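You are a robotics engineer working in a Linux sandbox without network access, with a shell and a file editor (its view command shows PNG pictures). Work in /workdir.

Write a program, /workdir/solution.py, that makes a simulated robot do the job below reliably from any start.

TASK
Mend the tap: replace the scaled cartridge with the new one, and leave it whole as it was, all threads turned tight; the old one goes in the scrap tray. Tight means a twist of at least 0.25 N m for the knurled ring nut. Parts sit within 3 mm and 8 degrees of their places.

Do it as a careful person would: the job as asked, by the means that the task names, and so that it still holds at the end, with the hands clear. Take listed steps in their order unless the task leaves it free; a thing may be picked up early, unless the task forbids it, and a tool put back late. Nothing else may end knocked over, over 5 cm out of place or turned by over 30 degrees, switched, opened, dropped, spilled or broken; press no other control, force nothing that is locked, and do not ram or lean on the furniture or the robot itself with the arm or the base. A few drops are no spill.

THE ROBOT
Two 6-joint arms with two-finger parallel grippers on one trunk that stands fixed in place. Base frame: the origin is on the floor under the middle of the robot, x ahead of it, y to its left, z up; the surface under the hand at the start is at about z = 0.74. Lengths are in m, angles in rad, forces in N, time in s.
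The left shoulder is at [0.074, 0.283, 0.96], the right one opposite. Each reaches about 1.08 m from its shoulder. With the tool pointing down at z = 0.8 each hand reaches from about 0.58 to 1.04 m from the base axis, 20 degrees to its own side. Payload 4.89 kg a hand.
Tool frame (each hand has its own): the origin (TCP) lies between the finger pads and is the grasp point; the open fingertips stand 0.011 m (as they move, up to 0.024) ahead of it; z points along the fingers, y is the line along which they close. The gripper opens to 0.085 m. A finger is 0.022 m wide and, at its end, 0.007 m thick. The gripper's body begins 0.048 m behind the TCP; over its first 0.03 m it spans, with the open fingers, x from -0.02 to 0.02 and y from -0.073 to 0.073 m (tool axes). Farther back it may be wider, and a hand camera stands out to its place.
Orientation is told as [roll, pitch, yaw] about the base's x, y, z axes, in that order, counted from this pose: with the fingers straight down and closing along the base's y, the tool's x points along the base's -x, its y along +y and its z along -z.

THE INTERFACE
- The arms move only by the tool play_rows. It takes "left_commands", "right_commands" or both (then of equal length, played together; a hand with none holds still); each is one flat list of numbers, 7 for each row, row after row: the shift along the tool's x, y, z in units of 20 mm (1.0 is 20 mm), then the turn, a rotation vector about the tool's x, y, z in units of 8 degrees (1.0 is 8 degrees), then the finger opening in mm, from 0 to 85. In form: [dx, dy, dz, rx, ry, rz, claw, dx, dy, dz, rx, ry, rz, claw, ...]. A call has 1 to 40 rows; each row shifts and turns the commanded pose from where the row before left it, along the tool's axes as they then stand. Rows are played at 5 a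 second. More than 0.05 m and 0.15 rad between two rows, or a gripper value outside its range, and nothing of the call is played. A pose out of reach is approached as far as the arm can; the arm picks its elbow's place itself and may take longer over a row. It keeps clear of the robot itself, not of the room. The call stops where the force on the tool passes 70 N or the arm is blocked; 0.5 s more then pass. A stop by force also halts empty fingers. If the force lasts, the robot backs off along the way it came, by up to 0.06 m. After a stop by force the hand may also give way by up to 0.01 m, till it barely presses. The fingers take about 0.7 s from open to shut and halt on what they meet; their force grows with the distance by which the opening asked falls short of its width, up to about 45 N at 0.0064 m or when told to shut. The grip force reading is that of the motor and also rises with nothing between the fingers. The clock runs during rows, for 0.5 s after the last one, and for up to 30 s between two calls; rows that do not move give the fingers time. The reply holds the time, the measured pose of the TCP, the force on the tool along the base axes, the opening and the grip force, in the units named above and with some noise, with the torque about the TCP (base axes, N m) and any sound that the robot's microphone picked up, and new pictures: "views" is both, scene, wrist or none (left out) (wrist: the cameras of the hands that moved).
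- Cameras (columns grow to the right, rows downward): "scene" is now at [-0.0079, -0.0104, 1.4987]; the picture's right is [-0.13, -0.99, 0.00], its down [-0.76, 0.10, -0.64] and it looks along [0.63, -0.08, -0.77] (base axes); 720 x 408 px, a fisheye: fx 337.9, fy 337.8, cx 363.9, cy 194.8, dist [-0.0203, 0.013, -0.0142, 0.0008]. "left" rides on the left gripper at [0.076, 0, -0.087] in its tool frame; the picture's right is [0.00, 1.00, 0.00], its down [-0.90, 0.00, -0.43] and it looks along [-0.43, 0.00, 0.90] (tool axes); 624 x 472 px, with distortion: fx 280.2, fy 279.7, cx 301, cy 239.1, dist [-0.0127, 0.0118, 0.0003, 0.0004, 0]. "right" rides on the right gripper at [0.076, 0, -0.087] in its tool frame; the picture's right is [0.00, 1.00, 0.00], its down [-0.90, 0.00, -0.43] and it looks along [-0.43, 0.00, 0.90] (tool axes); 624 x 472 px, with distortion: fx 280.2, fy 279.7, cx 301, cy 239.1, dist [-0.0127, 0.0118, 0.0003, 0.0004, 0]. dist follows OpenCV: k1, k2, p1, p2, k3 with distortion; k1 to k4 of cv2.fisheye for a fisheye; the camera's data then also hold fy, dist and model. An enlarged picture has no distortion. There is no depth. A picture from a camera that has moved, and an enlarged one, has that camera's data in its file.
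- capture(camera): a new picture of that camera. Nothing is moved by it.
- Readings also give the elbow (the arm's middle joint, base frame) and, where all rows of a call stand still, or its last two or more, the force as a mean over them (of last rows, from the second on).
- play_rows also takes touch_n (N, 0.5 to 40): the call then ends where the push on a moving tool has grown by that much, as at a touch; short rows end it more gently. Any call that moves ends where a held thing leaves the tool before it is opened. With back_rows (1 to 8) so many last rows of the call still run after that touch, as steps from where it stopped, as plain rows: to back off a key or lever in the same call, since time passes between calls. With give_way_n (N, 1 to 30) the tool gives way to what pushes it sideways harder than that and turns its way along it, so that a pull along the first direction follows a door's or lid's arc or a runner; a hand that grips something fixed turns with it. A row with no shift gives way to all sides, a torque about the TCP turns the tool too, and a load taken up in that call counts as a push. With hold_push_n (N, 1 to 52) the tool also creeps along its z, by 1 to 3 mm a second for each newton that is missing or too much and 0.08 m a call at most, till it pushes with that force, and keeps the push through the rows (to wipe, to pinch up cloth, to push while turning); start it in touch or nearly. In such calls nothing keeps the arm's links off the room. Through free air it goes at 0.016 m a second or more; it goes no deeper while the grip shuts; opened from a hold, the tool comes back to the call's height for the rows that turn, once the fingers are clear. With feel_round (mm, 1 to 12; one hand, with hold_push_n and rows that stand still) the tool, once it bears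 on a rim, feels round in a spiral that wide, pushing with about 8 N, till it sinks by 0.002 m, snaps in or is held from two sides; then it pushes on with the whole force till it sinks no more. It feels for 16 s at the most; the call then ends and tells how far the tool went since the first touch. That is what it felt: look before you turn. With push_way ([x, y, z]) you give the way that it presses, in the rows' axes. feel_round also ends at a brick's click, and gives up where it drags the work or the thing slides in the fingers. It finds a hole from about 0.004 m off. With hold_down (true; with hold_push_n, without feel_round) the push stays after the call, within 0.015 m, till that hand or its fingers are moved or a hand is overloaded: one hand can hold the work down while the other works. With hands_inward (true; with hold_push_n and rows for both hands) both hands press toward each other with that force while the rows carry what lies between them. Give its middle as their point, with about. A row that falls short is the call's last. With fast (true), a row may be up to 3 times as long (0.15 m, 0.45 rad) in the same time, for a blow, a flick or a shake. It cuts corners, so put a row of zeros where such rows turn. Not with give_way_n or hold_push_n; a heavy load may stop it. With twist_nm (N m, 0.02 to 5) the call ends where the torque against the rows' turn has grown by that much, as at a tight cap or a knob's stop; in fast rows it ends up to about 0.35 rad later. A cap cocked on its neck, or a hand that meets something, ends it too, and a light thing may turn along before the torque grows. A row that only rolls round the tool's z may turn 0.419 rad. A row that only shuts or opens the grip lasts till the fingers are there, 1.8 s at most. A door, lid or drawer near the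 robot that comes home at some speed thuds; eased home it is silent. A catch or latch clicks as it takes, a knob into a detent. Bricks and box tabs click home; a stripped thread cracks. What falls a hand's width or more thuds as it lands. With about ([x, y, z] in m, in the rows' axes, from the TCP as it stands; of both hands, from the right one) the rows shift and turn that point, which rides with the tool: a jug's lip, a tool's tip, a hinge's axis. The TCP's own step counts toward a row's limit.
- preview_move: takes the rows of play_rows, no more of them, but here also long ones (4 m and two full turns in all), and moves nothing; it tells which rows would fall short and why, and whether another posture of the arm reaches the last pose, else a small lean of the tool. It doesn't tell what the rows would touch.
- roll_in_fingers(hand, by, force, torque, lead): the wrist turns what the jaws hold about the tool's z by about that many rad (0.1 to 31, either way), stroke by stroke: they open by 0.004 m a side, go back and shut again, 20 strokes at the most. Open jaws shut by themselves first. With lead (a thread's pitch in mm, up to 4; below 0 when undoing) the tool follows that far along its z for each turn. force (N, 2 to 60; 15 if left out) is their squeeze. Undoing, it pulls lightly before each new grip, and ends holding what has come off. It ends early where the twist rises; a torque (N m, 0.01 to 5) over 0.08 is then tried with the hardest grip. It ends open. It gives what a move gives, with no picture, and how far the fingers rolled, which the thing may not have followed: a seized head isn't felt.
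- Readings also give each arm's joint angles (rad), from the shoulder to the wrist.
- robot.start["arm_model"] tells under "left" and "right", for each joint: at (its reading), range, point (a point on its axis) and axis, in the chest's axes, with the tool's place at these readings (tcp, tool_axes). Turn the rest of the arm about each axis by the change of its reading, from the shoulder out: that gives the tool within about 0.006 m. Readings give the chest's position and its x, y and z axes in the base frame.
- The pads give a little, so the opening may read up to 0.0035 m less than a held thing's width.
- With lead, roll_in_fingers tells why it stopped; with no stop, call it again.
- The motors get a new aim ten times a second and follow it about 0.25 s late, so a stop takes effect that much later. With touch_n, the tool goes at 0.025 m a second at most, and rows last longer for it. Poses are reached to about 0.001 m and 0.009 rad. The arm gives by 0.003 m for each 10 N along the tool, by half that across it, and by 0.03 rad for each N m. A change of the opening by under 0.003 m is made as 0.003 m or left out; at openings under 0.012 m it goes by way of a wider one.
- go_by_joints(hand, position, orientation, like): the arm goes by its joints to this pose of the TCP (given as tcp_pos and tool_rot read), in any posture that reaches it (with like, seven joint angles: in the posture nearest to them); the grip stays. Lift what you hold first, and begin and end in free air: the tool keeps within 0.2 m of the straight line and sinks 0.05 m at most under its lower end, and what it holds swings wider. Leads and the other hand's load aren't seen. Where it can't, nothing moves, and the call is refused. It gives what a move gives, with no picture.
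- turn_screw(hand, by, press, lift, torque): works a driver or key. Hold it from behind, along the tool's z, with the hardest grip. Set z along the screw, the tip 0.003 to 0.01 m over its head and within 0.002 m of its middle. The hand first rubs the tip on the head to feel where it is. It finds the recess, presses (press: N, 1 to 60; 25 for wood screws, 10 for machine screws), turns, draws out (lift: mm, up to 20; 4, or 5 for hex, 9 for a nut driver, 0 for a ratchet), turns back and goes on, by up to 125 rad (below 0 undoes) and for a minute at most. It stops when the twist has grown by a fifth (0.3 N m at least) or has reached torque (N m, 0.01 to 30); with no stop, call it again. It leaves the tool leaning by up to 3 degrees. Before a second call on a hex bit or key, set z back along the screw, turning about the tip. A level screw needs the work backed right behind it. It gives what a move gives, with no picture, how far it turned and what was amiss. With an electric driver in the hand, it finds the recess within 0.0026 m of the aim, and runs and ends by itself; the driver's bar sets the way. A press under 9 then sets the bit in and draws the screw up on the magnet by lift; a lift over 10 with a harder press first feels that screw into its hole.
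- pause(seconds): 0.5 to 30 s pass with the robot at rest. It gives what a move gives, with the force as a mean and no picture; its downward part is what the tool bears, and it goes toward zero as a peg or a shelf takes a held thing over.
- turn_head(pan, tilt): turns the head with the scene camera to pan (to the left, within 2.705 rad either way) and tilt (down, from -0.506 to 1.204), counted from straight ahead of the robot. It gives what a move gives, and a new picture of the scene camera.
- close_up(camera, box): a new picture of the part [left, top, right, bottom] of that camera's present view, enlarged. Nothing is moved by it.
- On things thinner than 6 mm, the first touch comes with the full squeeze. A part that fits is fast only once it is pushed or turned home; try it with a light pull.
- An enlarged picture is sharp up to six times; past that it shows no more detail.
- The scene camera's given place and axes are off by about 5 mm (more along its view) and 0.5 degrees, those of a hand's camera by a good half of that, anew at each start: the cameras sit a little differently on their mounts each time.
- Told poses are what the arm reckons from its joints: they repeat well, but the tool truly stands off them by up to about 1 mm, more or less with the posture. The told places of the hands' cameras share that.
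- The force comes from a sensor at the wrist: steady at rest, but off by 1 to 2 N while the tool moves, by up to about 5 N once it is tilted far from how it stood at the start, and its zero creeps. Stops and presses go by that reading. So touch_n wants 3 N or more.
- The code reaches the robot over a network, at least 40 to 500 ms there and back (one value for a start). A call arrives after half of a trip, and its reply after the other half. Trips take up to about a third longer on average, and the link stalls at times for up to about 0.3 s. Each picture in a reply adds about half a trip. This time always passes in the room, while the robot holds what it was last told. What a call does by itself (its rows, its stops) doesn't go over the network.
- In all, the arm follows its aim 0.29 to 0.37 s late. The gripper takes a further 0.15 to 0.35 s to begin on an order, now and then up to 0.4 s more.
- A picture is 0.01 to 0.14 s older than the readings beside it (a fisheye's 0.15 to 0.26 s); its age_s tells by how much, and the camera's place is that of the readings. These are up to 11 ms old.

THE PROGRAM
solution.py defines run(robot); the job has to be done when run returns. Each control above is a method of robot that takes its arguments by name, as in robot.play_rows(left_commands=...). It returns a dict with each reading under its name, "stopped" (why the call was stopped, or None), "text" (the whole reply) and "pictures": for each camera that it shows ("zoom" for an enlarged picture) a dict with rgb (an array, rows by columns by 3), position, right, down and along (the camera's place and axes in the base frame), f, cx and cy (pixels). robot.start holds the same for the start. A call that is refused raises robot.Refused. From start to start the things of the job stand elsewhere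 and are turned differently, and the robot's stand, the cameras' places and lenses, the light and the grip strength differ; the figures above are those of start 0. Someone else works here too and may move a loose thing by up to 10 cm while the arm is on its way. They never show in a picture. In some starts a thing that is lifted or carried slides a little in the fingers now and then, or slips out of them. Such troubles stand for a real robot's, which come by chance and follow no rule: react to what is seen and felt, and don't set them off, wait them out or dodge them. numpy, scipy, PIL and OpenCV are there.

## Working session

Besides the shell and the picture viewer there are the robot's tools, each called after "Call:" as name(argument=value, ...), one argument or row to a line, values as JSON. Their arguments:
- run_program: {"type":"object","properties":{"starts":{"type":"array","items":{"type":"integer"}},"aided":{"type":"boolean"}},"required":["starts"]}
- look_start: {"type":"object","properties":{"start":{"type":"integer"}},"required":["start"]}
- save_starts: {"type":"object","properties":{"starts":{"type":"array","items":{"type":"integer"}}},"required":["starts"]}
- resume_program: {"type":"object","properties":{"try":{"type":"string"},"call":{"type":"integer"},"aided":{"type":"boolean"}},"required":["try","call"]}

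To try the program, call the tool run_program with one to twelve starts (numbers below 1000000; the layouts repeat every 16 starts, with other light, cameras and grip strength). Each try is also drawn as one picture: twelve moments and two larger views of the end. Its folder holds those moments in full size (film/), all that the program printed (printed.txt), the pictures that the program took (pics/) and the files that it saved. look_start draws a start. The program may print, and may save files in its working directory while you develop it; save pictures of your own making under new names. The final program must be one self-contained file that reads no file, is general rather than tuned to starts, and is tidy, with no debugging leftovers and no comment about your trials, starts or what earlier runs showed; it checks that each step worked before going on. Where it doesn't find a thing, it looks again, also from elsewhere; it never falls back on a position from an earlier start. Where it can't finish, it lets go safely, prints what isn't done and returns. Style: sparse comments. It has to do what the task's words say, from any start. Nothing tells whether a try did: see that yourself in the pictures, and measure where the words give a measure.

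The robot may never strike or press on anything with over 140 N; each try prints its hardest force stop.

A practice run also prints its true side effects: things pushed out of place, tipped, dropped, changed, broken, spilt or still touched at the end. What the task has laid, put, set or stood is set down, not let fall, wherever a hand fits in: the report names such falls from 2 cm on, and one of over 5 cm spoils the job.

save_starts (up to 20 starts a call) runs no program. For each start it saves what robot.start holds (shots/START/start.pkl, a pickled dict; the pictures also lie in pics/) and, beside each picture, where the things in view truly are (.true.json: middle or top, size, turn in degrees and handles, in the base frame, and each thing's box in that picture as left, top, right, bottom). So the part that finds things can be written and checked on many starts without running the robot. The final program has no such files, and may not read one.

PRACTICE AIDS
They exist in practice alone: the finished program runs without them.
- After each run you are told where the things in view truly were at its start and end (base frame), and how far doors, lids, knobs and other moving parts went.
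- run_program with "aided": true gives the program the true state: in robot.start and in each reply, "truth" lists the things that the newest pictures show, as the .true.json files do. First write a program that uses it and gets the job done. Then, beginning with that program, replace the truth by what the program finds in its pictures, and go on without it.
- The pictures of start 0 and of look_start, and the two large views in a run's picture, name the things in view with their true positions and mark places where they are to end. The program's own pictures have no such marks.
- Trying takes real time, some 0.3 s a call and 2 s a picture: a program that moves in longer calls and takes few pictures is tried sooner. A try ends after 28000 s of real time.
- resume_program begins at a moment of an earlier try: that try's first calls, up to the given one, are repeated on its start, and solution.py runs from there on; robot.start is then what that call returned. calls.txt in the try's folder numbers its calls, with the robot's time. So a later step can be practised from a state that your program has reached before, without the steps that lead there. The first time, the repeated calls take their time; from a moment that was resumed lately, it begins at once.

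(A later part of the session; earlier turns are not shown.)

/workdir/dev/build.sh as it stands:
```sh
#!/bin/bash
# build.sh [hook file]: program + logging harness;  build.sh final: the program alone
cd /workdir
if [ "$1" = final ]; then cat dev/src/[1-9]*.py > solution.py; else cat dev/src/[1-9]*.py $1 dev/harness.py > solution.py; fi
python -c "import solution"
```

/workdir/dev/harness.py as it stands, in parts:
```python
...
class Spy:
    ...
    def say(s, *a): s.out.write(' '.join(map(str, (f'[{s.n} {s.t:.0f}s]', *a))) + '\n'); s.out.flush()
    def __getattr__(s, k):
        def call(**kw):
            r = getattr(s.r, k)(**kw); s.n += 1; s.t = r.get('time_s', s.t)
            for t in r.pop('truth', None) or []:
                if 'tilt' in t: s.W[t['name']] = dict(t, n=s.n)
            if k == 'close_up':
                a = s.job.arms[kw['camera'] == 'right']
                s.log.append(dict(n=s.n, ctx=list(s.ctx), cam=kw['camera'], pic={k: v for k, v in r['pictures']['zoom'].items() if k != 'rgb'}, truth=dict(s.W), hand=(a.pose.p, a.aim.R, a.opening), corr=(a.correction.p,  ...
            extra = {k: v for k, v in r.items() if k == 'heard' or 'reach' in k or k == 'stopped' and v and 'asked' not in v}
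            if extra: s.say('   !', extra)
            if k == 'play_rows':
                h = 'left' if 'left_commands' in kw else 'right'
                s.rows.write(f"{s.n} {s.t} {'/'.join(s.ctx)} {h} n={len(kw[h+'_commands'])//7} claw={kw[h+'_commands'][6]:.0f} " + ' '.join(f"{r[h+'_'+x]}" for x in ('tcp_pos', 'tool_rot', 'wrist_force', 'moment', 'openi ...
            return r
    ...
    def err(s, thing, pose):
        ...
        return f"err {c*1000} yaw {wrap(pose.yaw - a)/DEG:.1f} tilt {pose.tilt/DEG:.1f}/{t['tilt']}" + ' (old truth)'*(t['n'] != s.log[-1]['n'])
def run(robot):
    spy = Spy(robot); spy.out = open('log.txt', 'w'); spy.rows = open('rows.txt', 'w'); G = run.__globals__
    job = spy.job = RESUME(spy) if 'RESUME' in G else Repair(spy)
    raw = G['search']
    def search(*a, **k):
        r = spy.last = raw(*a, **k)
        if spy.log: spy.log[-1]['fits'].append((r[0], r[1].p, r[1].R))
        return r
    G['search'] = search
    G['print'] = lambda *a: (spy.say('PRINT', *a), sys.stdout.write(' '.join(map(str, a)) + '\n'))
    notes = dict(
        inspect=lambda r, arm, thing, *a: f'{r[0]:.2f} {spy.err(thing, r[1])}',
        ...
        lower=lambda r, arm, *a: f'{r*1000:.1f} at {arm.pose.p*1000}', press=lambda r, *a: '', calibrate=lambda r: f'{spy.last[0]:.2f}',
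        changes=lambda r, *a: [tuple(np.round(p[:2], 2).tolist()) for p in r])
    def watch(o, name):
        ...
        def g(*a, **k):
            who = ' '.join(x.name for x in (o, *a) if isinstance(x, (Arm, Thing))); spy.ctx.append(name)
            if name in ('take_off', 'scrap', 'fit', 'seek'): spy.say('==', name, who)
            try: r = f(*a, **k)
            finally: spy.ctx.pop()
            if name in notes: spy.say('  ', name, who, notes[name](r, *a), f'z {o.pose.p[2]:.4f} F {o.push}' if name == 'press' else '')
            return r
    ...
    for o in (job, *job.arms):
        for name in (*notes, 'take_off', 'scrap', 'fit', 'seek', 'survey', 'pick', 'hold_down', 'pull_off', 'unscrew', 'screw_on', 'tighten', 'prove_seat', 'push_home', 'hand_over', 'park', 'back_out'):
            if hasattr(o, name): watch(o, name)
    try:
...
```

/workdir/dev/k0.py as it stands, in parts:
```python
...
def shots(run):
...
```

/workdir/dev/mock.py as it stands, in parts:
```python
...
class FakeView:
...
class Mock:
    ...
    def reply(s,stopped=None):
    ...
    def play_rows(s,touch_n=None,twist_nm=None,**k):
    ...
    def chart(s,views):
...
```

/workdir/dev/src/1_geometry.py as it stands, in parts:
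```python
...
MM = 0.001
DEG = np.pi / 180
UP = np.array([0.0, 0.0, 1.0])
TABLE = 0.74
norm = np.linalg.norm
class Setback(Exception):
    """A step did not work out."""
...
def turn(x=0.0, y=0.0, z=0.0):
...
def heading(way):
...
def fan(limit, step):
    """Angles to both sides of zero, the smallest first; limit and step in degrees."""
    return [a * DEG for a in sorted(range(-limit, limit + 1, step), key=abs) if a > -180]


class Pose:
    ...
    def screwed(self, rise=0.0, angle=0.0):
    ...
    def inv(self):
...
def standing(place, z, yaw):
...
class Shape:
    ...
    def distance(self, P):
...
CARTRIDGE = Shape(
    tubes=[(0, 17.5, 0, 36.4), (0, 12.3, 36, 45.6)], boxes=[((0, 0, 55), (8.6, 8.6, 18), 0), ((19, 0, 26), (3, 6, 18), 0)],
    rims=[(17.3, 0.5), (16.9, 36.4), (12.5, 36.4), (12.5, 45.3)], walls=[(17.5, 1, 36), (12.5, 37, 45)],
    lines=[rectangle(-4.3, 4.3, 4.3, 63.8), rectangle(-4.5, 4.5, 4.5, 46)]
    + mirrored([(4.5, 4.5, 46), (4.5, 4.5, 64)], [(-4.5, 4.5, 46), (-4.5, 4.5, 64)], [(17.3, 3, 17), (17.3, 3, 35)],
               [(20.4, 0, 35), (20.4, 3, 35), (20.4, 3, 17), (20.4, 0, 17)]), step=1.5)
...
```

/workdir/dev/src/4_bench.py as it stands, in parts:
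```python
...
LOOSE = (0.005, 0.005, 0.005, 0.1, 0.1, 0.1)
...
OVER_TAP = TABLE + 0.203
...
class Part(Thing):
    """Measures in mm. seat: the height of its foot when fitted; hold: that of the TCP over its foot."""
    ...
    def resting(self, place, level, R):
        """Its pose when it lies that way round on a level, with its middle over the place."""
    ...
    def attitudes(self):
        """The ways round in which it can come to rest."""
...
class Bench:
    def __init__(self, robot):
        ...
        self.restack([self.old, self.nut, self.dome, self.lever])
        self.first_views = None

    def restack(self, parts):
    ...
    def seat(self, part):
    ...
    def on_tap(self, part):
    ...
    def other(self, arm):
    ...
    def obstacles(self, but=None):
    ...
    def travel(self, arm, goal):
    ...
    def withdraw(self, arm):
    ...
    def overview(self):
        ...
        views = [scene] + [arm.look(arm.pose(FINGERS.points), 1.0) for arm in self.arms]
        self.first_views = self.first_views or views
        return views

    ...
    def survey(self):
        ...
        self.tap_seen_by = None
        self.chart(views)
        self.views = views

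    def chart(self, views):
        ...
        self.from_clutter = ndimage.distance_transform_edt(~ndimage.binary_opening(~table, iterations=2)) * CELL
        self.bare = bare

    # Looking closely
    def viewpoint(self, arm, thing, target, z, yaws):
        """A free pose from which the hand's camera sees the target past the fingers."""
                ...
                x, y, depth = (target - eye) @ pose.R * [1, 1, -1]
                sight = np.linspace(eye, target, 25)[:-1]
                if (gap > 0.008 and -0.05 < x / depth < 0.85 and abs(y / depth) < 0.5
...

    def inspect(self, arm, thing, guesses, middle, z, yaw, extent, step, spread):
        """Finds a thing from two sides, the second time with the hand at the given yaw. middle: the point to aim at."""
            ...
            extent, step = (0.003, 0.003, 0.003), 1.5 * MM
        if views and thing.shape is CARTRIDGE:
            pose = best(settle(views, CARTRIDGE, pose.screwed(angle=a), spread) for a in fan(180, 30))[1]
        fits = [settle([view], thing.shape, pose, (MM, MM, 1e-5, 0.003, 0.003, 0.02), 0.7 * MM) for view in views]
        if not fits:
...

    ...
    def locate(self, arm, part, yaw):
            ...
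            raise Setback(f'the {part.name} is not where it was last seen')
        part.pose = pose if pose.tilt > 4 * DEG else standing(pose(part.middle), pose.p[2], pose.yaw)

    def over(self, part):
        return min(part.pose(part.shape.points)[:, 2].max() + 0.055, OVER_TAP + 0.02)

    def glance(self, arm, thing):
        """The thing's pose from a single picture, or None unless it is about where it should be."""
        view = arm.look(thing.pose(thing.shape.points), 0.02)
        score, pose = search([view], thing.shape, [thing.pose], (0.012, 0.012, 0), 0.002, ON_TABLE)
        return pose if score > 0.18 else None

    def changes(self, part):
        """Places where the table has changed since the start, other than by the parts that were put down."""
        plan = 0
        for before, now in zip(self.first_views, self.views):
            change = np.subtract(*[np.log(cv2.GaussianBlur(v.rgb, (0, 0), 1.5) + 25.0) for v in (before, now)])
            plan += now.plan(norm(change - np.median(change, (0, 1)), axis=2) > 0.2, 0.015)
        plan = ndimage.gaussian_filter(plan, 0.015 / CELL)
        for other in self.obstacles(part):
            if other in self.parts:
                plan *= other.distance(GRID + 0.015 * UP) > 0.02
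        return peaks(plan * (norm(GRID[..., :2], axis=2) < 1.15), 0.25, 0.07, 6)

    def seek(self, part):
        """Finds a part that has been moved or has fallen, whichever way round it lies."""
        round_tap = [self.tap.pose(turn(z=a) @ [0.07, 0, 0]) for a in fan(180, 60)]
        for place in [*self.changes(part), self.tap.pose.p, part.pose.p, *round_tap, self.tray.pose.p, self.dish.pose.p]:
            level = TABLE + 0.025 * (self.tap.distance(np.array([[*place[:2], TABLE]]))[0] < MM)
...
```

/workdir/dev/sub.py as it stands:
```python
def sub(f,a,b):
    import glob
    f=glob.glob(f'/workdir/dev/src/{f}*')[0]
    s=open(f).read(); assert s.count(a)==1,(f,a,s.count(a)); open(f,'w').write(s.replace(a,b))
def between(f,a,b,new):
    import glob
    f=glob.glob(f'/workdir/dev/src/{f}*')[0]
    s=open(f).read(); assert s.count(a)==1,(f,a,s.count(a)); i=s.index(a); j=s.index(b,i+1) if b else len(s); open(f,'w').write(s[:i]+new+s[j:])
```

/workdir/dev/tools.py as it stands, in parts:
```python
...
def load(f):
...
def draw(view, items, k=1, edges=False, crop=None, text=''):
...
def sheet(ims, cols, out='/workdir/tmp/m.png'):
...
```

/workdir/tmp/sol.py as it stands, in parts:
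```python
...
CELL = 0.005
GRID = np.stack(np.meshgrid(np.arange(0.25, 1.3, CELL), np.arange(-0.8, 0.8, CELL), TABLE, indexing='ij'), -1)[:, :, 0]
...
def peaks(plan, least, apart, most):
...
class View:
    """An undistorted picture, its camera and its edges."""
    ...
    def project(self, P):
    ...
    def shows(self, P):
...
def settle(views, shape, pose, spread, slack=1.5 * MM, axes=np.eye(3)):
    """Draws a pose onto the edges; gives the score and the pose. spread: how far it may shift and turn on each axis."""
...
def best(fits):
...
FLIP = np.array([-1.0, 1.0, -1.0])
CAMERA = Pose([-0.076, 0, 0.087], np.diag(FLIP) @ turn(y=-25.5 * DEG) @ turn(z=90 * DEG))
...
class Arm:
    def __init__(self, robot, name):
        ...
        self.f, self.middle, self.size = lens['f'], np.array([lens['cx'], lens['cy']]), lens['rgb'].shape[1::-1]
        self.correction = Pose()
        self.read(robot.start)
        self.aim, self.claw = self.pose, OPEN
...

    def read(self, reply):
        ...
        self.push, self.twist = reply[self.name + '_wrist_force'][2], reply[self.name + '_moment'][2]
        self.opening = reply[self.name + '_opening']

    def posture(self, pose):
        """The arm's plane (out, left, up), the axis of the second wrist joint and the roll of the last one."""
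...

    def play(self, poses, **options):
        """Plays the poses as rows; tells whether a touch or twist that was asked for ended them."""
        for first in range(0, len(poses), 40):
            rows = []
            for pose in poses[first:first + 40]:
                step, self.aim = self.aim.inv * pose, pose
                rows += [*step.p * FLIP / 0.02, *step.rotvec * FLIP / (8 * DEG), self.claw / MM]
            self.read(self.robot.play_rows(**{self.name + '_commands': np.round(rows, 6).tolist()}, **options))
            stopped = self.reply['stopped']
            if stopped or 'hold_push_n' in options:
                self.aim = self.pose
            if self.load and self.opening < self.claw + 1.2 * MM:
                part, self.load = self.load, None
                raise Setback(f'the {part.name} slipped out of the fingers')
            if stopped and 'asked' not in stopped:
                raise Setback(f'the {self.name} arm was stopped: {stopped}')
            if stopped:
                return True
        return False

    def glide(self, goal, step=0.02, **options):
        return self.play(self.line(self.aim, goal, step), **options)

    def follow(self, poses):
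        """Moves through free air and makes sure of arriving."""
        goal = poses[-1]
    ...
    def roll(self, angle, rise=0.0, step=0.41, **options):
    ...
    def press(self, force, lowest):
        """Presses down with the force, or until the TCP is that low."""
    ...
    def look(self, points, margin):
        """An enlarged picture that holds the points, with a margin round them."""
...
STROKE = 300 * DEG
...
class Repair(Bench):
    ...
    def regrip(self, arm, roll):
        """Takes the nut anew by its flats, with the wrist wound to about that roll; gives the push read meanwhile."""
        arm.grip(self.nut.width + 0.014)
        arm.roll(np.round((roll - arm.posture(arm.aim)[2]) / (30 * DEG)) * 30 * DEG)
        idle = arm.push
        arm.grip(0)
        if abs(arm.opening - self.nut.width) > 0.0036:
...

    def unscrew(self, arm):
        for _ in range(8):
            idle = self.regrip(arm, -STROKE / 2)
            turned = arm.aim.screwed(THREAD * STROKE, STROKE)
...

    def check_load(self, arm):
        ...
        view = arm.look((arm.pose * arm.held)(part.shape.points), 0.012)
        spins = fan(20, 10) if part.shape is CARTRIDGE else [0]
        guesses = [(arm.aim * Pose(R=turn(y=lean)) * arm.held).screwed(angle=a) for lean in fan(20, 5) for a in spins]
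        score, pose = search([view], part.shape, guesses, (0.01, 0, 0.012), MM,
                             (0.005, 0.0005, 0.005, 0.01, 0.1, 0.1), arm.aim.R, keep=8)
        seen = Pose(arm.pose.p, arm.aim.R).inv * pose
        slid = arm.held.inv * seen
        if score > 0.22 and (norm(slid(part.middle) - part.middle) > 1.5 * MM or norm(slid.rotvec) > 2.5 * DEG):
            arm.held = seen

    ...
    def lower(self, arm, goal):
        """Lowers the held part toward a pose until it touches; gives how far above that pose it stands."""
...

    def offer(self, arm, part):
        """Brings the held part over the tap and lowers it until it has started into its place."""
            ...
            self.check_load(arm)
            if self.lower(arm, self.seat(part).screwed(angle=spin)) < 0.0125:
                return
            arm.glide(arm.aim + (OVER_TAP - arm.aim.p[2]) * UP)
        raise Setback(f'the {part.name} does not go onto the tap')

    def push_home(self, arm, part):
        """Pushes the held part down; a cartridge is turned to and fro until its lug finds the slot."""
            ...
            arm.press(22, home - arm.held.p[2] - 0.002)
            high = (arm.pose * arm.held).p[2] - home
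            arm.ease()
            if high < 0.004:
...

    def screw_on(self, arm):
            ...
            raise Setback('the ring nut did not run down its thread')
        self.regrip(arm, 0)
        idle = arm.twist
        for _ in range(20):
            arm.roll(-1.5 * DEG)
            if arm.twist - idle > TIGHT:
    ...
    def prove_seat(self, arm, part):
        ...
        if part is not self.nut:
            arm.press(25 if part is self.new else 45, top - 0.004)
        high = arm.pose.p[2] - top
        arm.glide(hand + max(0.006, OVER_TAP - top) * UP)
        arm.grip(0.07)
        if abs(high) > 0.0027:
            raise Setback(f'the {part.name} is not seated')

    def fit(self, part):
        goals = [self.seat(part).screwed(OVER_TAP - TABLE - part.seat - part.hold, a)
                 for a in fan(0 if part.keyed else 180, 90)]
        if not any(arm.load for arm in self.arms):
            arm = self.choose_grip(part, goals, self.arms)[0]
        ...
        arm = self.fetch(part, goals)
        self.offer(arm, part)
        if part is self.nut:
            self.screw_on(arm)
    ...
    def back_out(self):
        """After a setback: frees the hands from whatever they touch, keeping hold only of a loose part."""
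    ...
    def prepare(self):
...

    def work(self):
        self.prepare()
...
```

View /workdir/tmp/m.png

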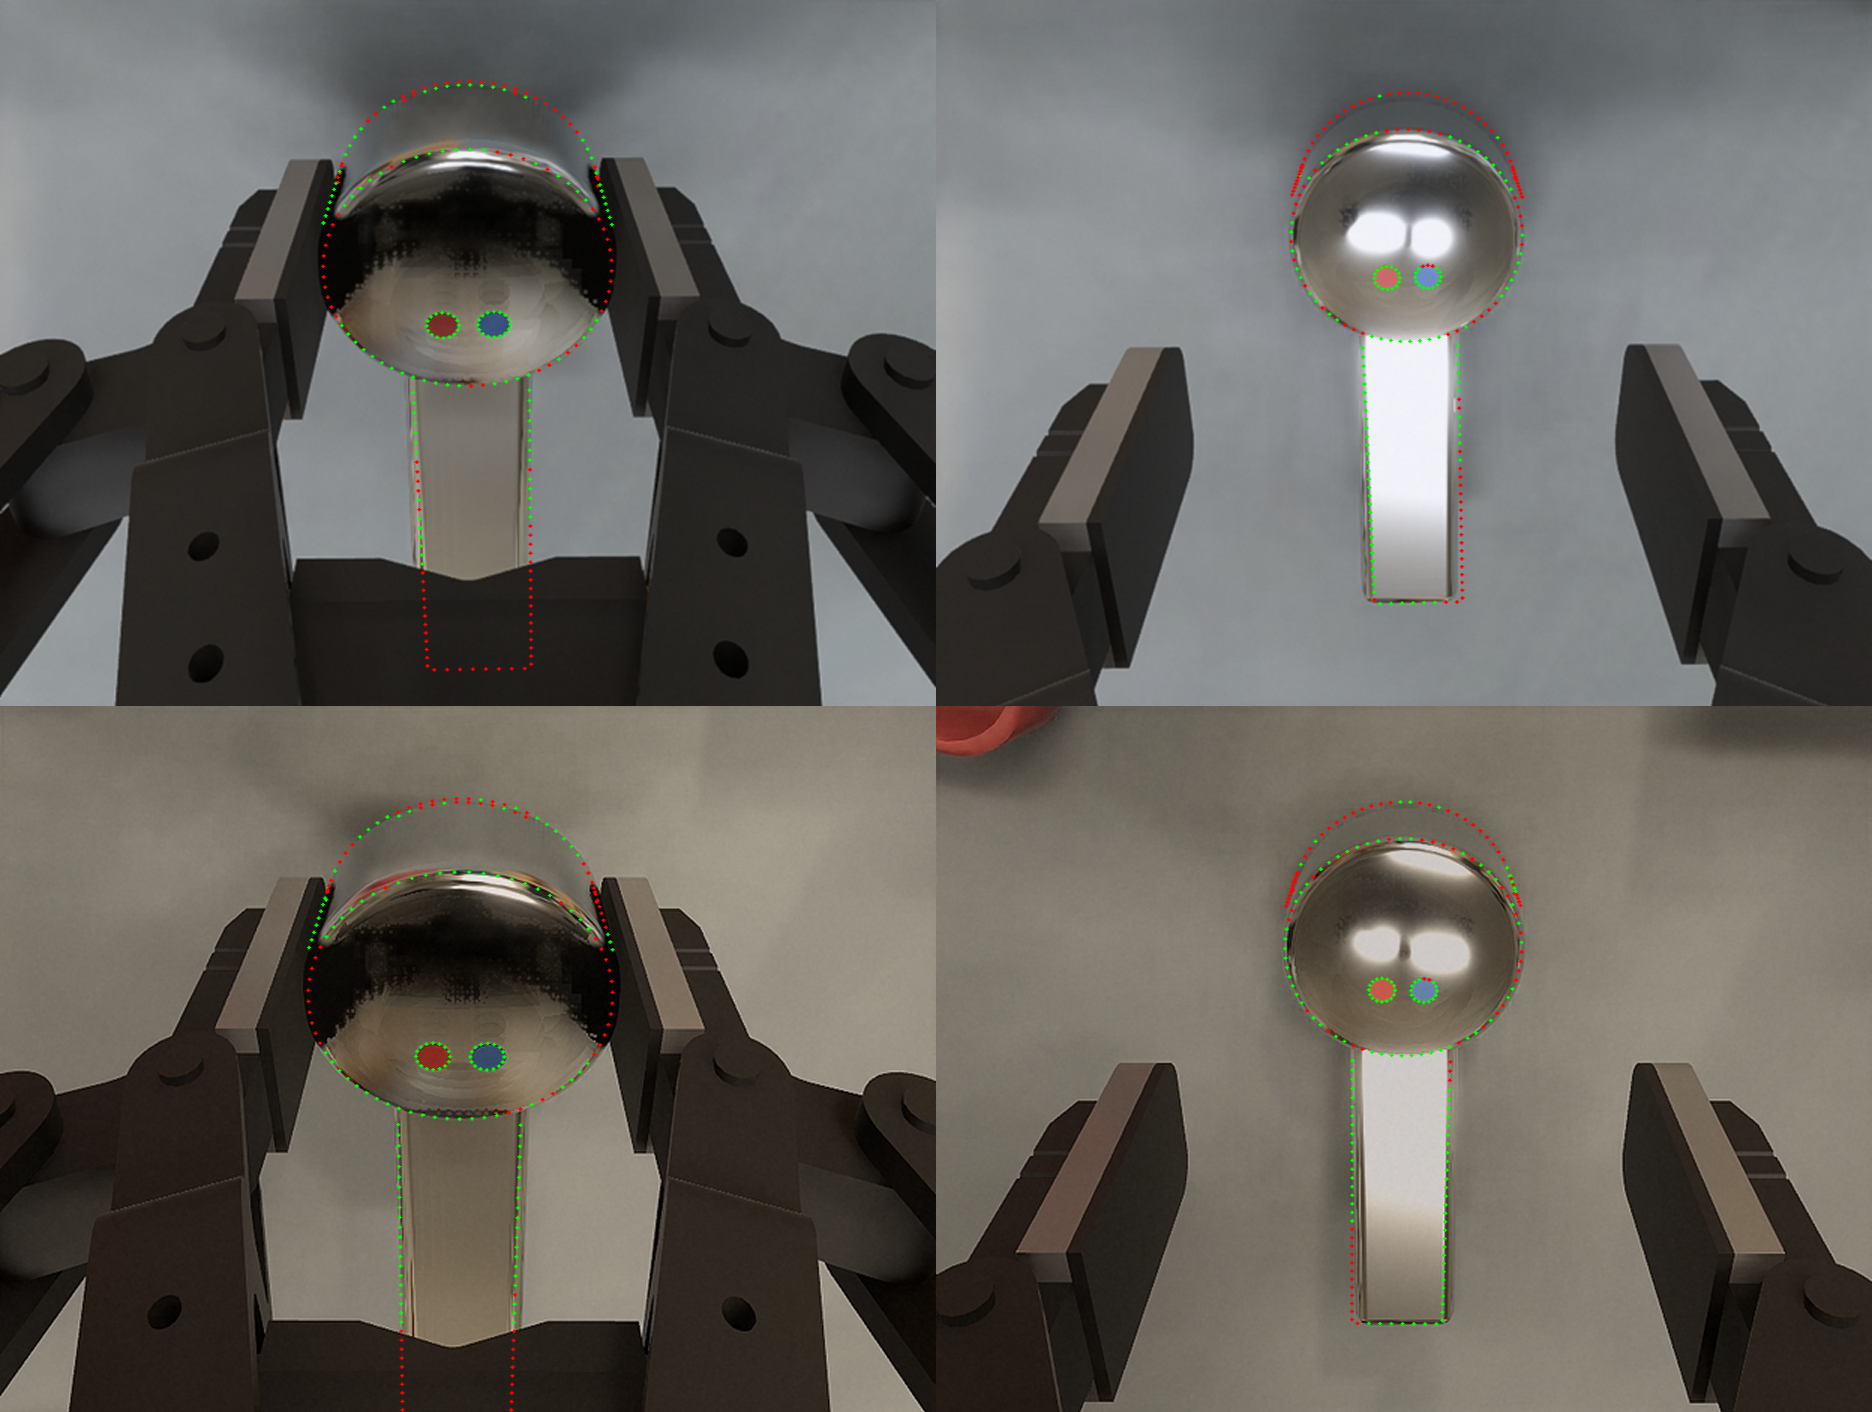

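```bash
cd /workdir && PYTHONPATH=dev python - <<'EOF'
from sub import *
between(3, "    def play(self, poses", "    def glide(", '''    def play(self, poses, **options):
        """Plays the poses as rows; tells whether a touch or twist that was asked for ended them."""
        while poses:
            rows, done = [], 40
            for pose in poses[:done]:
                step, self.aim = self.aim.inv * pose, pose
                rows += [*step.p * FLIP / 0.02, *step.rotvec * FLIP / (8 * DEG), self.claw / MM]
            self.read(self.robot.play_rows(**{self.name + '_commands': np.round(rows, 6).tolist()}, **options))
            stopped = self.reply['stopped']
            if stopped or 'hold_push_n' in options:
                self.aim = self.pose
            if self.load and self.opening < self.claw + 1.2 * MM:
                part, self.load = self.load, None
                part.pose = self.pose * self.held
                raise Setback(f'the {part.name} slipped out of the fingers')
            if stopped and 'left the tool' in stopped:  # also said of a thing that the fingertips only pressed on
                done = np.argmin([norm(pose(CAMERA.p) - self.pose(CAMERA.p)) for pose in poses[:done]])
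            elif stopped and ('asked' in stopped or 'feel_round' in options):
                return True
            elif stopped:
                raise Setback(f'the {self.name} arm was stopped: {stopped}')
            poses = poses[done:]
        return False

''')
sub(3, "        self.opening = reply[self.name + '_opening']\n", "        self.opening = reply[self.name + '_opening']\n        self.snapped |= 'snap' in str(reply.get('heard'))\n")
sub(3, "        self.correction = Pose()\n", "        self.correction, self.snapped = Pose(), False\n")

sub(4, "        self.first_views = None\n", "        self.history = []\n")
sub(4, "        self.first_views = self.first_views or views\n", "        self.history.append(views)\n")
sub(4, "        self.chart(views)\n        self.views = views\n", "        self.chart(views)\n")
sub(4, "        self.bare = bare\n", "")
sub(4, "sight = np.linspace(eye, target, 25)[:-1]", "sight = np.linspace(eye, target + 0.03 * (eye - target) / norm(eye - target), 25)")
sub(4, '''        if views and thing.shape is CARTRIDGE:
            pose = best(settle(views, CARTRIDGE, pose.screwed(angle=a), spread) for a in fan(180, 30))[1]
''', '''        self.close_views = views
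''')
sub(4, '''else standing(pose(part.middle), pose.p[2], pose.yaw)

''', '''else standing(pose(part.middle), pose.p[2], pose.yaw)
        if part is self.new and pose.tilt < 30 * DEG:
            self.find_lug(arm, part, yaw)

    def find_lug(self, arm, part, yaw):
        """Turns the pose of the new cartridge to where its white lug breaks the blue wall."""
        spots = [[turn(z=a * DEG) @ [r, 0, z] for z in (0.021, 0.025, 0.029, 0.033)]
                 for r, a in ((0.0204, -5), (0.0204, 5), (0.0175, -28), (0.0175, 28))]
        for a in (90, -90, 45, -135, None):
            contrasts = []
            for view, pose in product(self.close_views, [part.pose.screwed(angle=b) for b in fan(180, 2)]):
                if abs(heading(pose.inv(view.camera.p))) < 50 * DEG and view.shows(pose(spots)).all():
                    u, v = view.project(pose(spots)).astype(int).T
                    blue = view.rgb[v, u, 2] > 1.5 * view.rgb[v, u, 0]
                    contrasts.append((blue[:, 2:].mean() - blue[:, :2].mean(), pose))
            contrast, pose = best(contrasts)
            if contrast > 0.7:
                _, pose = best(settle(self.close_views, CARTRIDGE, pose.screwed(angle=b), LOOSE) for b in fan(4, 4))
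                part.pose = part.pose.screwed(angle=(part.pose.inv * pose).yaw)
                return
            place = a and self.viewpoint(arm, part, part.pose(part.middle), self.over(part), yaw + a * DEG + fan(30, 15))
            if place:
                self.travel(arm, place)
                self.close_views.append(arm.look(part.pose(part.shape.points), 0.012))
        raise Setback('the lug of the new cartridge does not show')

''')
sub(1, "return [a * DEG for a in sorted(range(-limit, limit + 1, step), key=abs) if a > -180]", "return np.array([a * DEG for a in sorted(range(-limit, limit + 1, step), key=abs) if a > -180])")
between(4, "    def changes(self, part):", None, '''    def change(self, earlier):
        """How much each place on the table differs between an earlier overview and the latest one."""
        plan = 0
        for before, now in zip(earlier, self.history[-1]):
            change = np.subtract(*[np.log(cv2.GaussianBlur(v.rgb, (0, 0), 1.5) + 25.0) for v in (before, now)])
            plan += now.plan(norm(change - np.median(change, (0, 1)), axis=2) > 0.2, 0.015)
        return ndimage.gaussian_filter(plan, 0.015 / CELL)

    def likely_places(self, part):
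        open_table = np.all([other.distance(GRID + 0.015 * UP) > 0.02 for other in self.obstacles(part)
                             if other in self.parts] + [norm(GRID[..., :2], axis=2) < 1.15], 0)
        places = [place for earlier in self.history[-2::-1]
                  for place in peaks(self.change(earlier) * open_table, 0.25, 0.06, 4)]
        places += [part.pose.p, self.tray.pose.p, self.dish.pose.p]
        places += [self.tap.pose(turn(z=a) @ [0.07, 0, 0]) for a in fan(180, 60)]
        distinct = []
        for place in places:
            if all(norm((place - other)[:2]) > 0.035 for other in [self.tap.pose.p, *distinct]):
                distinct.append(place)
        distinct.insert(0 if self.on_tap(part) else 3, self.tap.pose.p)
        return distinct

    def look_for(self, part, place):
        level = TABLE + 0.025 * (self.tap.distance(np.array([[*place[:2], TABLE]]))[0] < MM)
        guesses = [part.resting(place, level, R) for R in part.attitudes()]
        extent, z = (0.036, 0.036, 0), level + 0.11
        if place is self.tap.pose.p:
            guesses = [self.seat(part).screwed(0.015, a) for a in fan(30 * part.keyed, 10)]
            extent, z = (0.006, 0.006, 0.018), OVER_TAP + 0.02 * (part.seat + part.height > 0.145)
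        for arm in sorted(self.arms, key=lambda arm: norm(arm.base - place)):
            yaw = heading(place - arm.base)
            self.withdraw(self.other(arm))
            if self.viewpoint(arm, part, guesses[0](part.middle), z, yaw + fan(60, 30)):
                score, pose = self.inspect(arm, part, guesses, part.middle, z, yaw, extent, 0.003, LOOSE)
                P = pose(part.shape.points)
                sunk = [P[:, 2] - TABLE] + [thing.distance(P) for thing in self.obstacles(part) if thing is not self.tap]
                twin = any(norm(p.pose(p.middle) - pose(part.middle)) < 0.025 for p in self.obstacles(part) if p in self.parts)
                return score * (np.min(sunk) > -0.006 and not twin), pose
        return 0.0, None

    def seek(self, part):
        """Finds a part that has been moved or has fallen, whichever way round it lies."""
        fits = []
        for place in self.likely_places(part):
            fits.append(self.look_for(part, place))
            if best(fits)[0] > max(0.25, 0.36 - 0.02 * len(fits)):
                part.pose = best(fits)[1]
                return
        raise Setback(f'the {part.name} is lost')
''')

sub(5, '''        """Takes the nut anew by its flats, with the wrist wound to about that roll; gives the push read meanwhile."""''', '''        """Takes the nut anew by its flats, with the wrist wound to about that roll; gives the idle push and twist."""''')
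sub(5, "        idle = arm.push\n", "        idle = arm.push, arm.twist\n")
sub(5, "idle = self.regrip(arm, -STROKE / 2)", "idle, _ = self.regrip(arm, -STROKE / 2)")
sub(5, "        self.regrip(arm, 0)\n        idle = arm.twist\n        for _ in range(20):\n            arm.roll(-1.5 * DEG)", "        _, idle = self.regrip(arm, 0)\n        for _ in range(30):\n            arm.roll(-1.0 * DEG)")
sub(5, '''        spins = fan(20, 10) if part.shape is CARTRIDGE else [0]
        guesses = [(arm.aim * Pose(R=turn(y=lean)) * arm.held).screwed(angle=a) for lean in fan(20, 5) for a in spins]
        score, pose = search([view], part.shape, guesses, (0.01, 0, 0.012), MM,
                             (0.005, 0.0005, 0.005, 0.01, 0.1, 0.1), arm.aim.R, keep=8)''', '''        guesses = [arm.aim * Pose(R=turn(y=lean)) * arm.held for lean in fan(24, 4)]
        spread = (0.005, 0.0005, 0.005, 0.005, 0.05, 0.05 if part is self.lever else 0.001)
        score, pose = search([view], part.shape, guesses, (0.014, 0, 0.018), MM, spread, arm.aim.R, keep=8)''')
sub(5, "> 1.5 * MM or norm(slid.rotvec) > 2.5 * DEG)", "> (4.5 if part is self.lever else 2) * MM or norm(slid.rotvec) > 4 * DEG)")
sub(5, '''            if self.lower(arm, self.seat(part).screwed(angle=spin)) < 0.0125:
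                return
''', '''            self.lower(arm, self.seat(part).screwed(angle=spin))
            if self.proud(arm) > 0.0125:
                arm.play([arm.aim] * 2, hold_push_n=12, feel_round=4)
            if self.proud(arm) < 0.0125:
                return
''')
sub(5, "    def offer(self", '''    def proud(self, arm):
        """How far the held part stands above its seat."""
        return (arm.pose * arm.held).p[2] - self.seat(arm.load).p[2]

    def offer(self''')
sub(5, "            high = (arm.pose * arm.held).p[2] - home\n", "            high = self.proud(arm)\n")
sub(5, "            arm.press(25 if part is self.new else 45, top - 0.004)\n", '''            arm.press(28, top - 0.004)
        for force in (42, 58) if part in (self.dome, self.lever) else ():
            if not arm.snapped:
                arm.press(force, top - 0.004)
''')
sub(5, "        self.offer(arm, part)\n", "        arm.snapped = False\n        self.offer(arm, part)\n")
sub(5, "        if abs(high) > 0.0027:\n", "        part.pose = self.seat(part).screwed(max(high, 0))\n        if abs(high) > 0.0027:\n")
between(5, "    def work(self):", None, '''    def persist(self, step, part):
        """Does a step; after a setback it takes stock and tries again."""
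        for attempt in range(5):
            try:
                if attempt:
                    self.back_out()
                    self.survey()
                    if part in self.obstacles():
                        self.seek(part)
                step(part)
                self.overview()
                return True
            except (Setback, self.robot.Refused) as setback:
                print(f'Setback: {setback}')
        return False

    def steps(self):
        steps = [(self.take_off, p) for p in (self.lever, self.dome, self.nut)] + [(self.scrap, self.old)]
        return steps + [(self.fit, p) for p in (self.new, self.nut, self.dome, self.lever)]

    def work(self):
        self.prepare()
        self.survey()
        for step, part in self.steps():
            if not self.persist(step, part):
                print('Not done')
                return


def run(robot):
    Repair(robot).work()
''')
sub(5, "    def fit(self, part):\n", "    def fit(self, part):\n        if part in self.stack:\n            return\n")
EOF
python - <<'EOF'
s=open('/workdir/dev/harness.py').read()
s=s.replace("def run(robot):", '''def PP(p): return p and (p.p, p.R)
def snapshot(job, spy):
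    things = {t.name: PP(t.pose) for t in (job.tap, job.tray, job.dish, job.leaflet, *job.parts)}
    arms = [dict(aim=PP(a.aim), claw=a.claw, load=a.load and a.load.name, held=PP(a.held), correction=PP(a.correction), f=a.f, middle=a.middle, size=a.size) for a in job.arms]
    spy.snaps[spy.n] = dict(things=things, arms=arms, stack=[p.name for p in job.stack], by=job.tap_seen_by and job.tap_seen_by.name, clutter=np.float16(job.from_clutter), history=len(job.history), step=spy.step)
def restore(spy, s, hist):
    spy.start = dict(spy.start, pictures={n: dict(f=a['f'], cx=a['middle'][0], cy=a['middle'][1], rgb=np.zeros((*a['size'][::-1], 3))) for n, a in zip(('left', 'right'), s['arms'])})
    job = Repair(spy); T = {t.name: t for t in (job.tap, job.tray, job.dish, job.leaflet, *job.parts)}
    for k, p in s['things'].items(): T[k].pose = p and Pose(*p)
    for arm, a in zip(job.arms, s['arms']):
        arm.aim, arm.claw, arm.load, arm.held, arm.correction = Pose(*a['aim']), a['claw'], T.get(a['load']), a['held'] and Pose(*a['held']), Pose(*a['correction'])
    job.restack([T[n] for n in s['stack']]); job.tap_seen_by = s['by'] and job.arms[s['by'] == 'right']; job.from_clutter = np.float64(s['clutter'])
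    job.history = [[View(dict(rgb=cv2.imdecode(im, 1), f=f, cx=m[0], cy=m[1], position=p, right=R[:, 0], down=R[:, 1], along=R[:, 2])) for im, f, m, p, R in h] for h in hist]
    steps = job.steps()[s['step']:]; spy.step = s['step'] - 1
    def work():
        for step in steps:
            if not job.persist(*step[:2]): return print('Not done')
    job.work = work
    return job
def run(robot):''')
s=s.replace("    job = spy.job = RESUME(spy) if 'RESUME' in G else Repair(spy)", "    spy.snaps, spy.step, spy.setbacks = {}, -1, 0\n    if 'STATE' in G: import base64; spy.n, *st = pickle.loads(base64.b64decode(STATE))\n    job = spy.job = restore(spy, *st) if 'STATE' in G else Repair(spy)")
s=s.replace("""    G['print'] = lambda *a: (spy.say('PRINT', *a), sys.stdout.write(' '.join(map(str, a)) + '\\n'))""", """    def say(*a):
        spy.say('PRINT', *a); sys.stdout.write(' '.join(map(str, a)) + '\\n'); spy.setbacks += 'Setback' in str(a[0])
        if spy.setbacks > G.get('MOST', 3): raise KeyboardInterrupt
    G['print'] = say""")
s=s.replace("changes=lambda r, *a:", "prove_seat=lambda r, arm, part: f'{(part.pose.p[2] - job.seat(part).p[2])*1000:.1f}', find_lug=lambda r, arm, part, *a: spy.err(part, part.pose), likely_places=lambda r, *a:")
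s=s.replace("            if name in ('take_off', 'scrap', 'fit', 'seek'): spy.say('==', name, who)", "            spy.step += name == 'persist'\n            if name in ('persist', 'offer', 'back_out', 'screw_on', 'hand_over', 'pick'): snapshot(job, spy)\n            if name in ('take_off', 'scrap', 'fit', 'seek', 'offer', 'hand_over', 'screw_on'): spy.say('==', name, who)")
s=s.replace("for name in (*notes, 'take_off',", "for name in {*notes, 'persist', 'offer', 'take_off',").replace("'park', 'back_out'):", "'park', 'back_out'}:")
s=s.replace("    finally:\n        spy.say('END", "    except KeyboardInterrupt: pass\n    finally:\n        pickle.dump((spy.snaps, [[(cv2.imencode('.jpg', v.rgb, [1, 97])[1], v.f, v.middle, v.camera.p, v.camera.R) for v in h] for h in job.history]), open('snaps.pkl', 'wb'))\n        spy.say('END")
s=s.replace("""{'/'.join(s.ctx)}""", """{'/'.join(s.ctx[-2:])}""").replace("""f"{r[h+'_'+x]}" for""", """str(r[h+'_'+x]).replace(' ', '') for""")
s=s.replace("            if extra: s.say('   !', extra)", "            if extra: s.say('   !', extra)\n            if 'feel_round' in kw: s.say('   feel', {k: v for k, v in r.items() if not k.startswith(('left_', 'right_', 'chest', 'head', 'text', 'pictures', 'time_s', 'stopped'))})")
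open('/workdir/dev/harness.py','w').write(s)
open('/workdir/dev/state.py','w').write('''import sys, pickle, base64
snaps, hist = pickle.load(open(f'/workdir/runs/{sys.argv[1]}/snaps.pkl', 'rb'))
if len(sys.argv) < 3: print(list(snaps)); sys.exit()
n = int(sys.argv[2]); s = snaps[n]
print('\\nSTATE =', base64.b64encode(pickle.dumps((n, s, hist[:s['history']]))))
''')
EOF
dev/build.sh; cat dev/mock.py
```

```text
"""Kinematic stand-in for the simulator, for checking logic and planning only."""
import sys,pickle,glob,time,traceback
sys.path.insert(0,'/workdir/dev'); import lay, tools
open('/workdir/tmp/sol.py','w').write(''.join(open(f).read() for f in sorted(glob.glob('/workdir/dev/src/[1-9]*.py'))))
sys.path.insert(0,'/workdir/tmp'); import sol; from sol import *
def lp(t,off=0,z=TABLE,d=0): x,y,a=lay.P(t,off); return standing((x,y),z,(a+d)*DEG)
class FakeView:
    def __init__(s,*a): s.camera=Pose()
class Mock:
    class Refused(Exception): pass
    def __init__(s,n,drop=None,move=None,seed=0):
        s.start=pickle.load(open(f'/workdir/shots/{n if n!=2 else 18}/start.pkl','rb')); l=s.l=lay.L[n%16]; l['tap scrap']['centre']=l['tap scrap']['top']
        s.rng=np.random.default_rng(seed); s.drop,s.move=drop,move
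        tap=lp(l['mixer tap'],.023)
        s.W={'tap':tap,'scrap tray':lp(l['tap scrap'],d=90),'dish':lp(l['new cartridge']),'leaflet':lp(l['leaflet']),'new cartridge':lp(l['new cartridge'],z=.744),
             'lever':tap.screwed(.15),'dome':tap.screwed(.112),'ring nut':tap.screwed(.1145),'old cartridge':tap.screwed(.1)}
        s.H={h:dict(cmd=Pose(s.start[h+'_tcp_pos']),pos=Pose(s.start[h+'_tcp_pos']),claw=.085,part=None,push=0,tw=0) for h in('left','right')}
        s.t=0; s.calls=s.pics=0; s.thread=6*np.pi; s.log=[]
    def reply(s,stopped=None):
        r=dict(stopped=stopped,time_s=s.t)
        for h,H in s.H.items(): r.update({h+'_tcp_pos':H['pos'].p,h+'_tool_rot':Rotation.from_matrix(H['pos'].R).as_euler('xyz'),h+'_wrist_force':[0,0,H['push']],h+'_moment':[0,0,H['tw']],h+'_opening':H['w'] if H['part'] else H['claw']})
        return r
    def turn_head(s,**k): pass
    def pause(s,seconds): s.t+=seconds; return s.reply()
    def close_up(s,**k): s.pics+=1; s.t+=1; return dict(pictures=dict(zoom=None))
    def level(s,p):
        P=np.array([[p[0],p[1],TABLE+.002]])
        return max([TABLE]+[TABLE+h for k,sh,h in(('tap',TAP,.025),('scrap tray',TRAY,.004),('dish',DISH,.004)) if sh.distance(s.W[k].inv(P))[0]<0])
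    def scatter(s,part,c,r,Rs):
        while True:
            p=c+turn(z=s.rng.uniform(0,7))@[s.rng.uniform(*r),0,0]; pose=part.resting(p,s.level(p),Rs[s.rng.integers(len(Rs))])
            P=pose(part.shape.points)+.0045*UP
            if min(t.shape.distance(s.W[t.name].inv(P)).min() for t in s.things.values() if t is not part)>.004 and lookup(s.job.from_clutter,P).min()>.02: break
        s.W[part.name]=pose; s.log.append(f'{part.name} at {pose.p} tilt {pose.tilt/DEG:.0f}')
    def play_rows(s,touch_n=None,twist_nm=None,**k):
        h='left' if 'left_commands' in k else 'right'; H=s.H[h]; arm=s.job.arms[h=='right']; rows=np.reshape(k[h+'_commands'],(-1,7)); s.calls+=1; s.t+=.8; tap=s.W['tap']
        assert 1<=len(rows)<=40
        for r in rows:
            assert norm(r[:3])<=2.5 and (norm(r[3:6])*8*DEG<=.15 or (norm(r[3:5])<1e-4 and abs(r[5])*8*DEG<=.419)) and 0<=r[6]<=85,r
            H['cmd']=H['cmd']*Pose(r[:3]*FLIP*.02,turn(*r[3:6]*FLIP*8*DEG)); s.t+=.2+(.6 if len(rows)==1 and abs(H['claw']-r[6]/1000)>.002 else 0); H['claw']=r[6]/1000
            c=H['cmd']; assert arm.links(c+-.002*UP) is not None or arm.links(c) is not None,('out of reach',h,c.p,arm.posture(c)[2])
            if H['part'] and H['claw']>H['w']: H['part']=None
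            if not H['part']:
                for p in s.job.parts:
                    q=s.W[p.name].inv*H['pos']; w=p.width
                    if norm((s.W[p.name].p-tap.p)[:2])<.01 and abs(q.p[2]-p.hold)>.006: continue
                    if p.shape is LEVER: w=.022 if q.p[0]>.04 else p.height if abs(q.R[2,1])>.7 else w
                    if (norm(q.p-p.middle)<.033 or w==.022 and norm(q.p-[.055,0,.03])<.01) and H['claw']<w<=H.get('last',1) and not (p is s.job.nut and s.job.dome in s.job.stack): H.update(part=p,w=w,held=q.inv); break
            H['last']=H['claw']; p=H['part']; z=c.p[2]; H['tw']=0; stop=None
            if p:
                pose=c*H['held']; over=norm((pose.p-tap.p)[:2])<.004; low=pose(p.shape.edges[:,:3])[:,2].min()
                floor=TABLE+p.seat+(p is s.job.nut)*(6*np.pi-s.thread)*THREAD if over else s.level(pose.p)
                z+=max(0,floor-low)
                if p is s.job.nut and over and (s.thread>0 or floor>low):
                    s.thread=max(0,s.thread+r[5]*8*DEG); H['tw']=max(0,s.thread-6*np.pi)*5
                    if s.thread>0: z=c.p[2]+floor-low
                    if twist_nm and H['tw']>twist_nm: stop='asked'; s.thread=6*np.pi
            elif H['claw']<.035:
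                tip=c(-fingertip(H['claw'])*UP); tops=[s.W[q.name].p[2]+q.height for q in s.job.parts if norm((s.W[q.name].p-tip)[:2])<.01 and (H['claw']<.01 or not q.keyed)]
                z+=max(0,max(tops+[s.level(tip)])-tip[2])
            H['pos']=c+(z-c.p[2])*UP; H['push']=2200*(z-c.p[2])
            if p: s.W[p.name]=H['pos']*H['held']
            if p and s.drop and s.drop[0]==p.name and arm.load and not touch_n and norm(r[:2])>.3:
                s.drop=(s.drop[0],s.drop[1]-1)
                if s.drop[1]<=0:
                    A=p.attitudes(); k_=s.rng.integers(3); A=[R for R in A if round(R[2,2])==k_-1] or A
                    s.scatter(p,c.p,(0,.18),A); H['part']=s.drop=None; stop='the held thing left the tool'
            if s.move and not p and s.t>s.move[1]:
                q=s.things[s.move[0]]
                if .1<norm(s.W[q.name].p-c.p)<.2 and norm((s.W[q.name].p-tap.p)[:2])>.05: s.scatter(q,s.W[q.name].p,(.05,.1),[s.W[q.name].R]); s.move=None
            if touch_n and abs(H['push'])>touch_n: stop='asked'
            if stop: H['cmd']=H['pos']; H['push']=0; return s.reply(stop)
        return s.reply()
def trial(n,verbose=False,**kw):
    m=Mock(n,**kw); job=m.job=Repair(m); m.things={t.name:t for t in(job.tap,job.tray,job.dish,job.leaflet,*job.parts)}
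    for a in job.arms: a.aim=a.pose=m.H[a.name]['cmd']
    def search(views,shape,guesses,extent,*a,**k):
        for t in m.things.values():
            c=getattr(t,'middle',UP*0); T=m.W[t.name]
            for g in guesses:
                if t.shape is shape and norm(g(c)-T(c))<norm(extent)+.004 and g.R[:,2]@T.R[:,2]>.9: return .5,(T if getattr(t,'keyed',1) else T.screwed(angle=(T.inv*g).yaw))
        return 0.05,guesses[0]
    sol.search=search; sol.settle=lambda v,sh,p,*a:search(v,sh,[p],(0,0,0)); sol.View=FakeView; Arm.calibrate=lambda s:True
    Bench.by_colour=staticmethod(lambda v,shape,*a:(.5,[m.W[t.name] for t in m.things.values() if t.shape is shape][-1]))
    def chart(s,views):
        c=np.array(m.l['small teal t-shirt']['centre'][:2]); free=(norm(GRID[...,:2]-c,axis=2)>.115)&(abs(GRID[...,1])<.58)&(abs(GRID[...,0]-.73)<.42)
        s.from_clutter=ndimage.distance_transform_edt(free)*CELL
    Bench.chart=chart; Bench.changes=lambda s,p,*a:[m.W[p.name](p.middle)+[.01,.01,0]]
    Bench.is_blue=lambda s,v,part,pose:norm(m.W['new cartridge'].p-pose.p)<.01
    out=[]; sol.print=lambda *a:out.append(' '.join(map(str,a)))
    for name in('pick','set_down','hand_over','hold_down'):
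        def wrapped(*a,f=getattr(job,name),name=name):
            r=f(*a)
            if verbose: out.append({'pick':lambda:f'{r.name[0].upper()}:{a[0].name[:4]}','set_down':lambda:f'->{a[1].p[:2]}{a[1].yaw/DEG:.0f}','hand_over':lambda:f'HO {a[0].name}>{r.name}','hold_down':lambda:f'(h{heading(a[0].aim.R[:,2])/DEG:.0f},{a[0].aim.tilt/DEG:.0f})'}[name]())
            return r
        setattr(job,name,wrapped)
    t0=time.time()
    try: job.work()
    except Exception: out.append(traceback.format_exc()[-900:])
    tap=m.W['tap']; ok=all(norm(m.W[p.name].p-tap.screwed(p.seat).p)<.002 for p in job.parts if p is not job.old) and norm(m.W['old cartridge'].p-m.W['scrap tray'].p)<.06
    print(n,'OK ' if ok else 'FAIL',f't={m.t:.0f} calls={m.calls} pics={m.pics} cpu={time.time()-t0:.0f}',kw or '',*m.log,'|',*(out if verbose or not ok else [len(out)]),flush=True)
    return ok
if __name__=='__main__':
    for n in map(int,sys.argv[1:]): trial(n,True)
```

```bash
cd /workdir && python - <<'EOF'
s=open('dev/mock.py').read()
s=s.replace("Bench.changes=lambda s,p,*a:[m.W[p.name](p.middle)+[.01,.01,0]]","Bench.find_lug=lambda *a:None\n    Bench.change=lambda s,e:sum(np.exp(-(norm((GRID-W[p.name](p.middle))[...,:2]-.008,axis=2)/.02)**2) for p in s.parts for W in(e[0].W,m.W) if norm(e[0].W[p.name].p-m.W[p.name].p)>.005)+0*GRID[...,0]\n    FakeView.m=m")
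s=s.replace("s.camera=Pose()","s.camera=Pose(); s.W=dict(s.m.W)")
open('dev/mock.py','w').write(s)
EOF
python dev/mock.py 0 1 | cut -c1-400 &
python - <<'EOF'
import sys; sys.path[:0]=['/workdir/dev']
from k0 import *
for run,ns in (('020_start12',(138,141)),('020_start13',(147,150)),('020_start12',(267,270))):
    L=[s for s in shots(run) if s['n'] in ns]
    b=Bench.__new__(Bench); b.close_views=[view(s) for s in L]
    part=Part('new cartridge', CARTRIDGE, 35, 64, 100, 51); part.pose=Pose(*L[-1]['fits'][-1][1:])
    t=L[-1]['truth']['new cartridge']['yaw']-90; y0=part.pose.yaw/DEG
    import time; t0=time.time(); b.find_lug(None,part,0); print(y0,part.pose.yaw/DEG,t,time.time()-t0)
EOF
wait
```

```text
-5.402776242732731 -5.402778581593602 -5.0 0.07765460014343262
-17.866402947697495 -17.928988248460787 -16.0 0.07355642318725586
-152.1665288242027 43.023173294382886 -239.0 0.07668900489807129
0 OK  t=611 calls=218 pics=72 cpu=7  | (h-109,30) L:leve ->[0.72 0.21]26 (h-94,30) L:dome ->[0.89 0.2 ]26 L:ring ->[ 0.73 -0.09]26 (h-109,30) L:old  ->[ 0.67 -0.23]45 L:new  R:ring L:dome L:leve
1 OK  t=580 calls=216 pics=70 cpu=7  | (h-116,30) L:leve ->[0.71 0.14]4 (h-116,30) L:dome ->[0.69 0.01]4 L:ring ->[0.7  0.25]4 (h139,30) R:old  ->[ 0.79 -0.28]0 L:new  L:ring L:dome L:leve
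```

```bash
cd /workdir && python - <<'EOF'
import sys; sys.path[:0]=['/workdir/dev']
from k0 import *
ims=[]
for s in shots('020_start12'):
    if s['n'] in (261,264,267,270):
        sc,p,R=s['fits'][-1]; ims.append(draw(view(s),[(CARTRIDGE,Pose(p,R))],k=.75,text=f'{sc:.2f}'))
sheet(ims,4)
EOF
```

```text
(no output)
```

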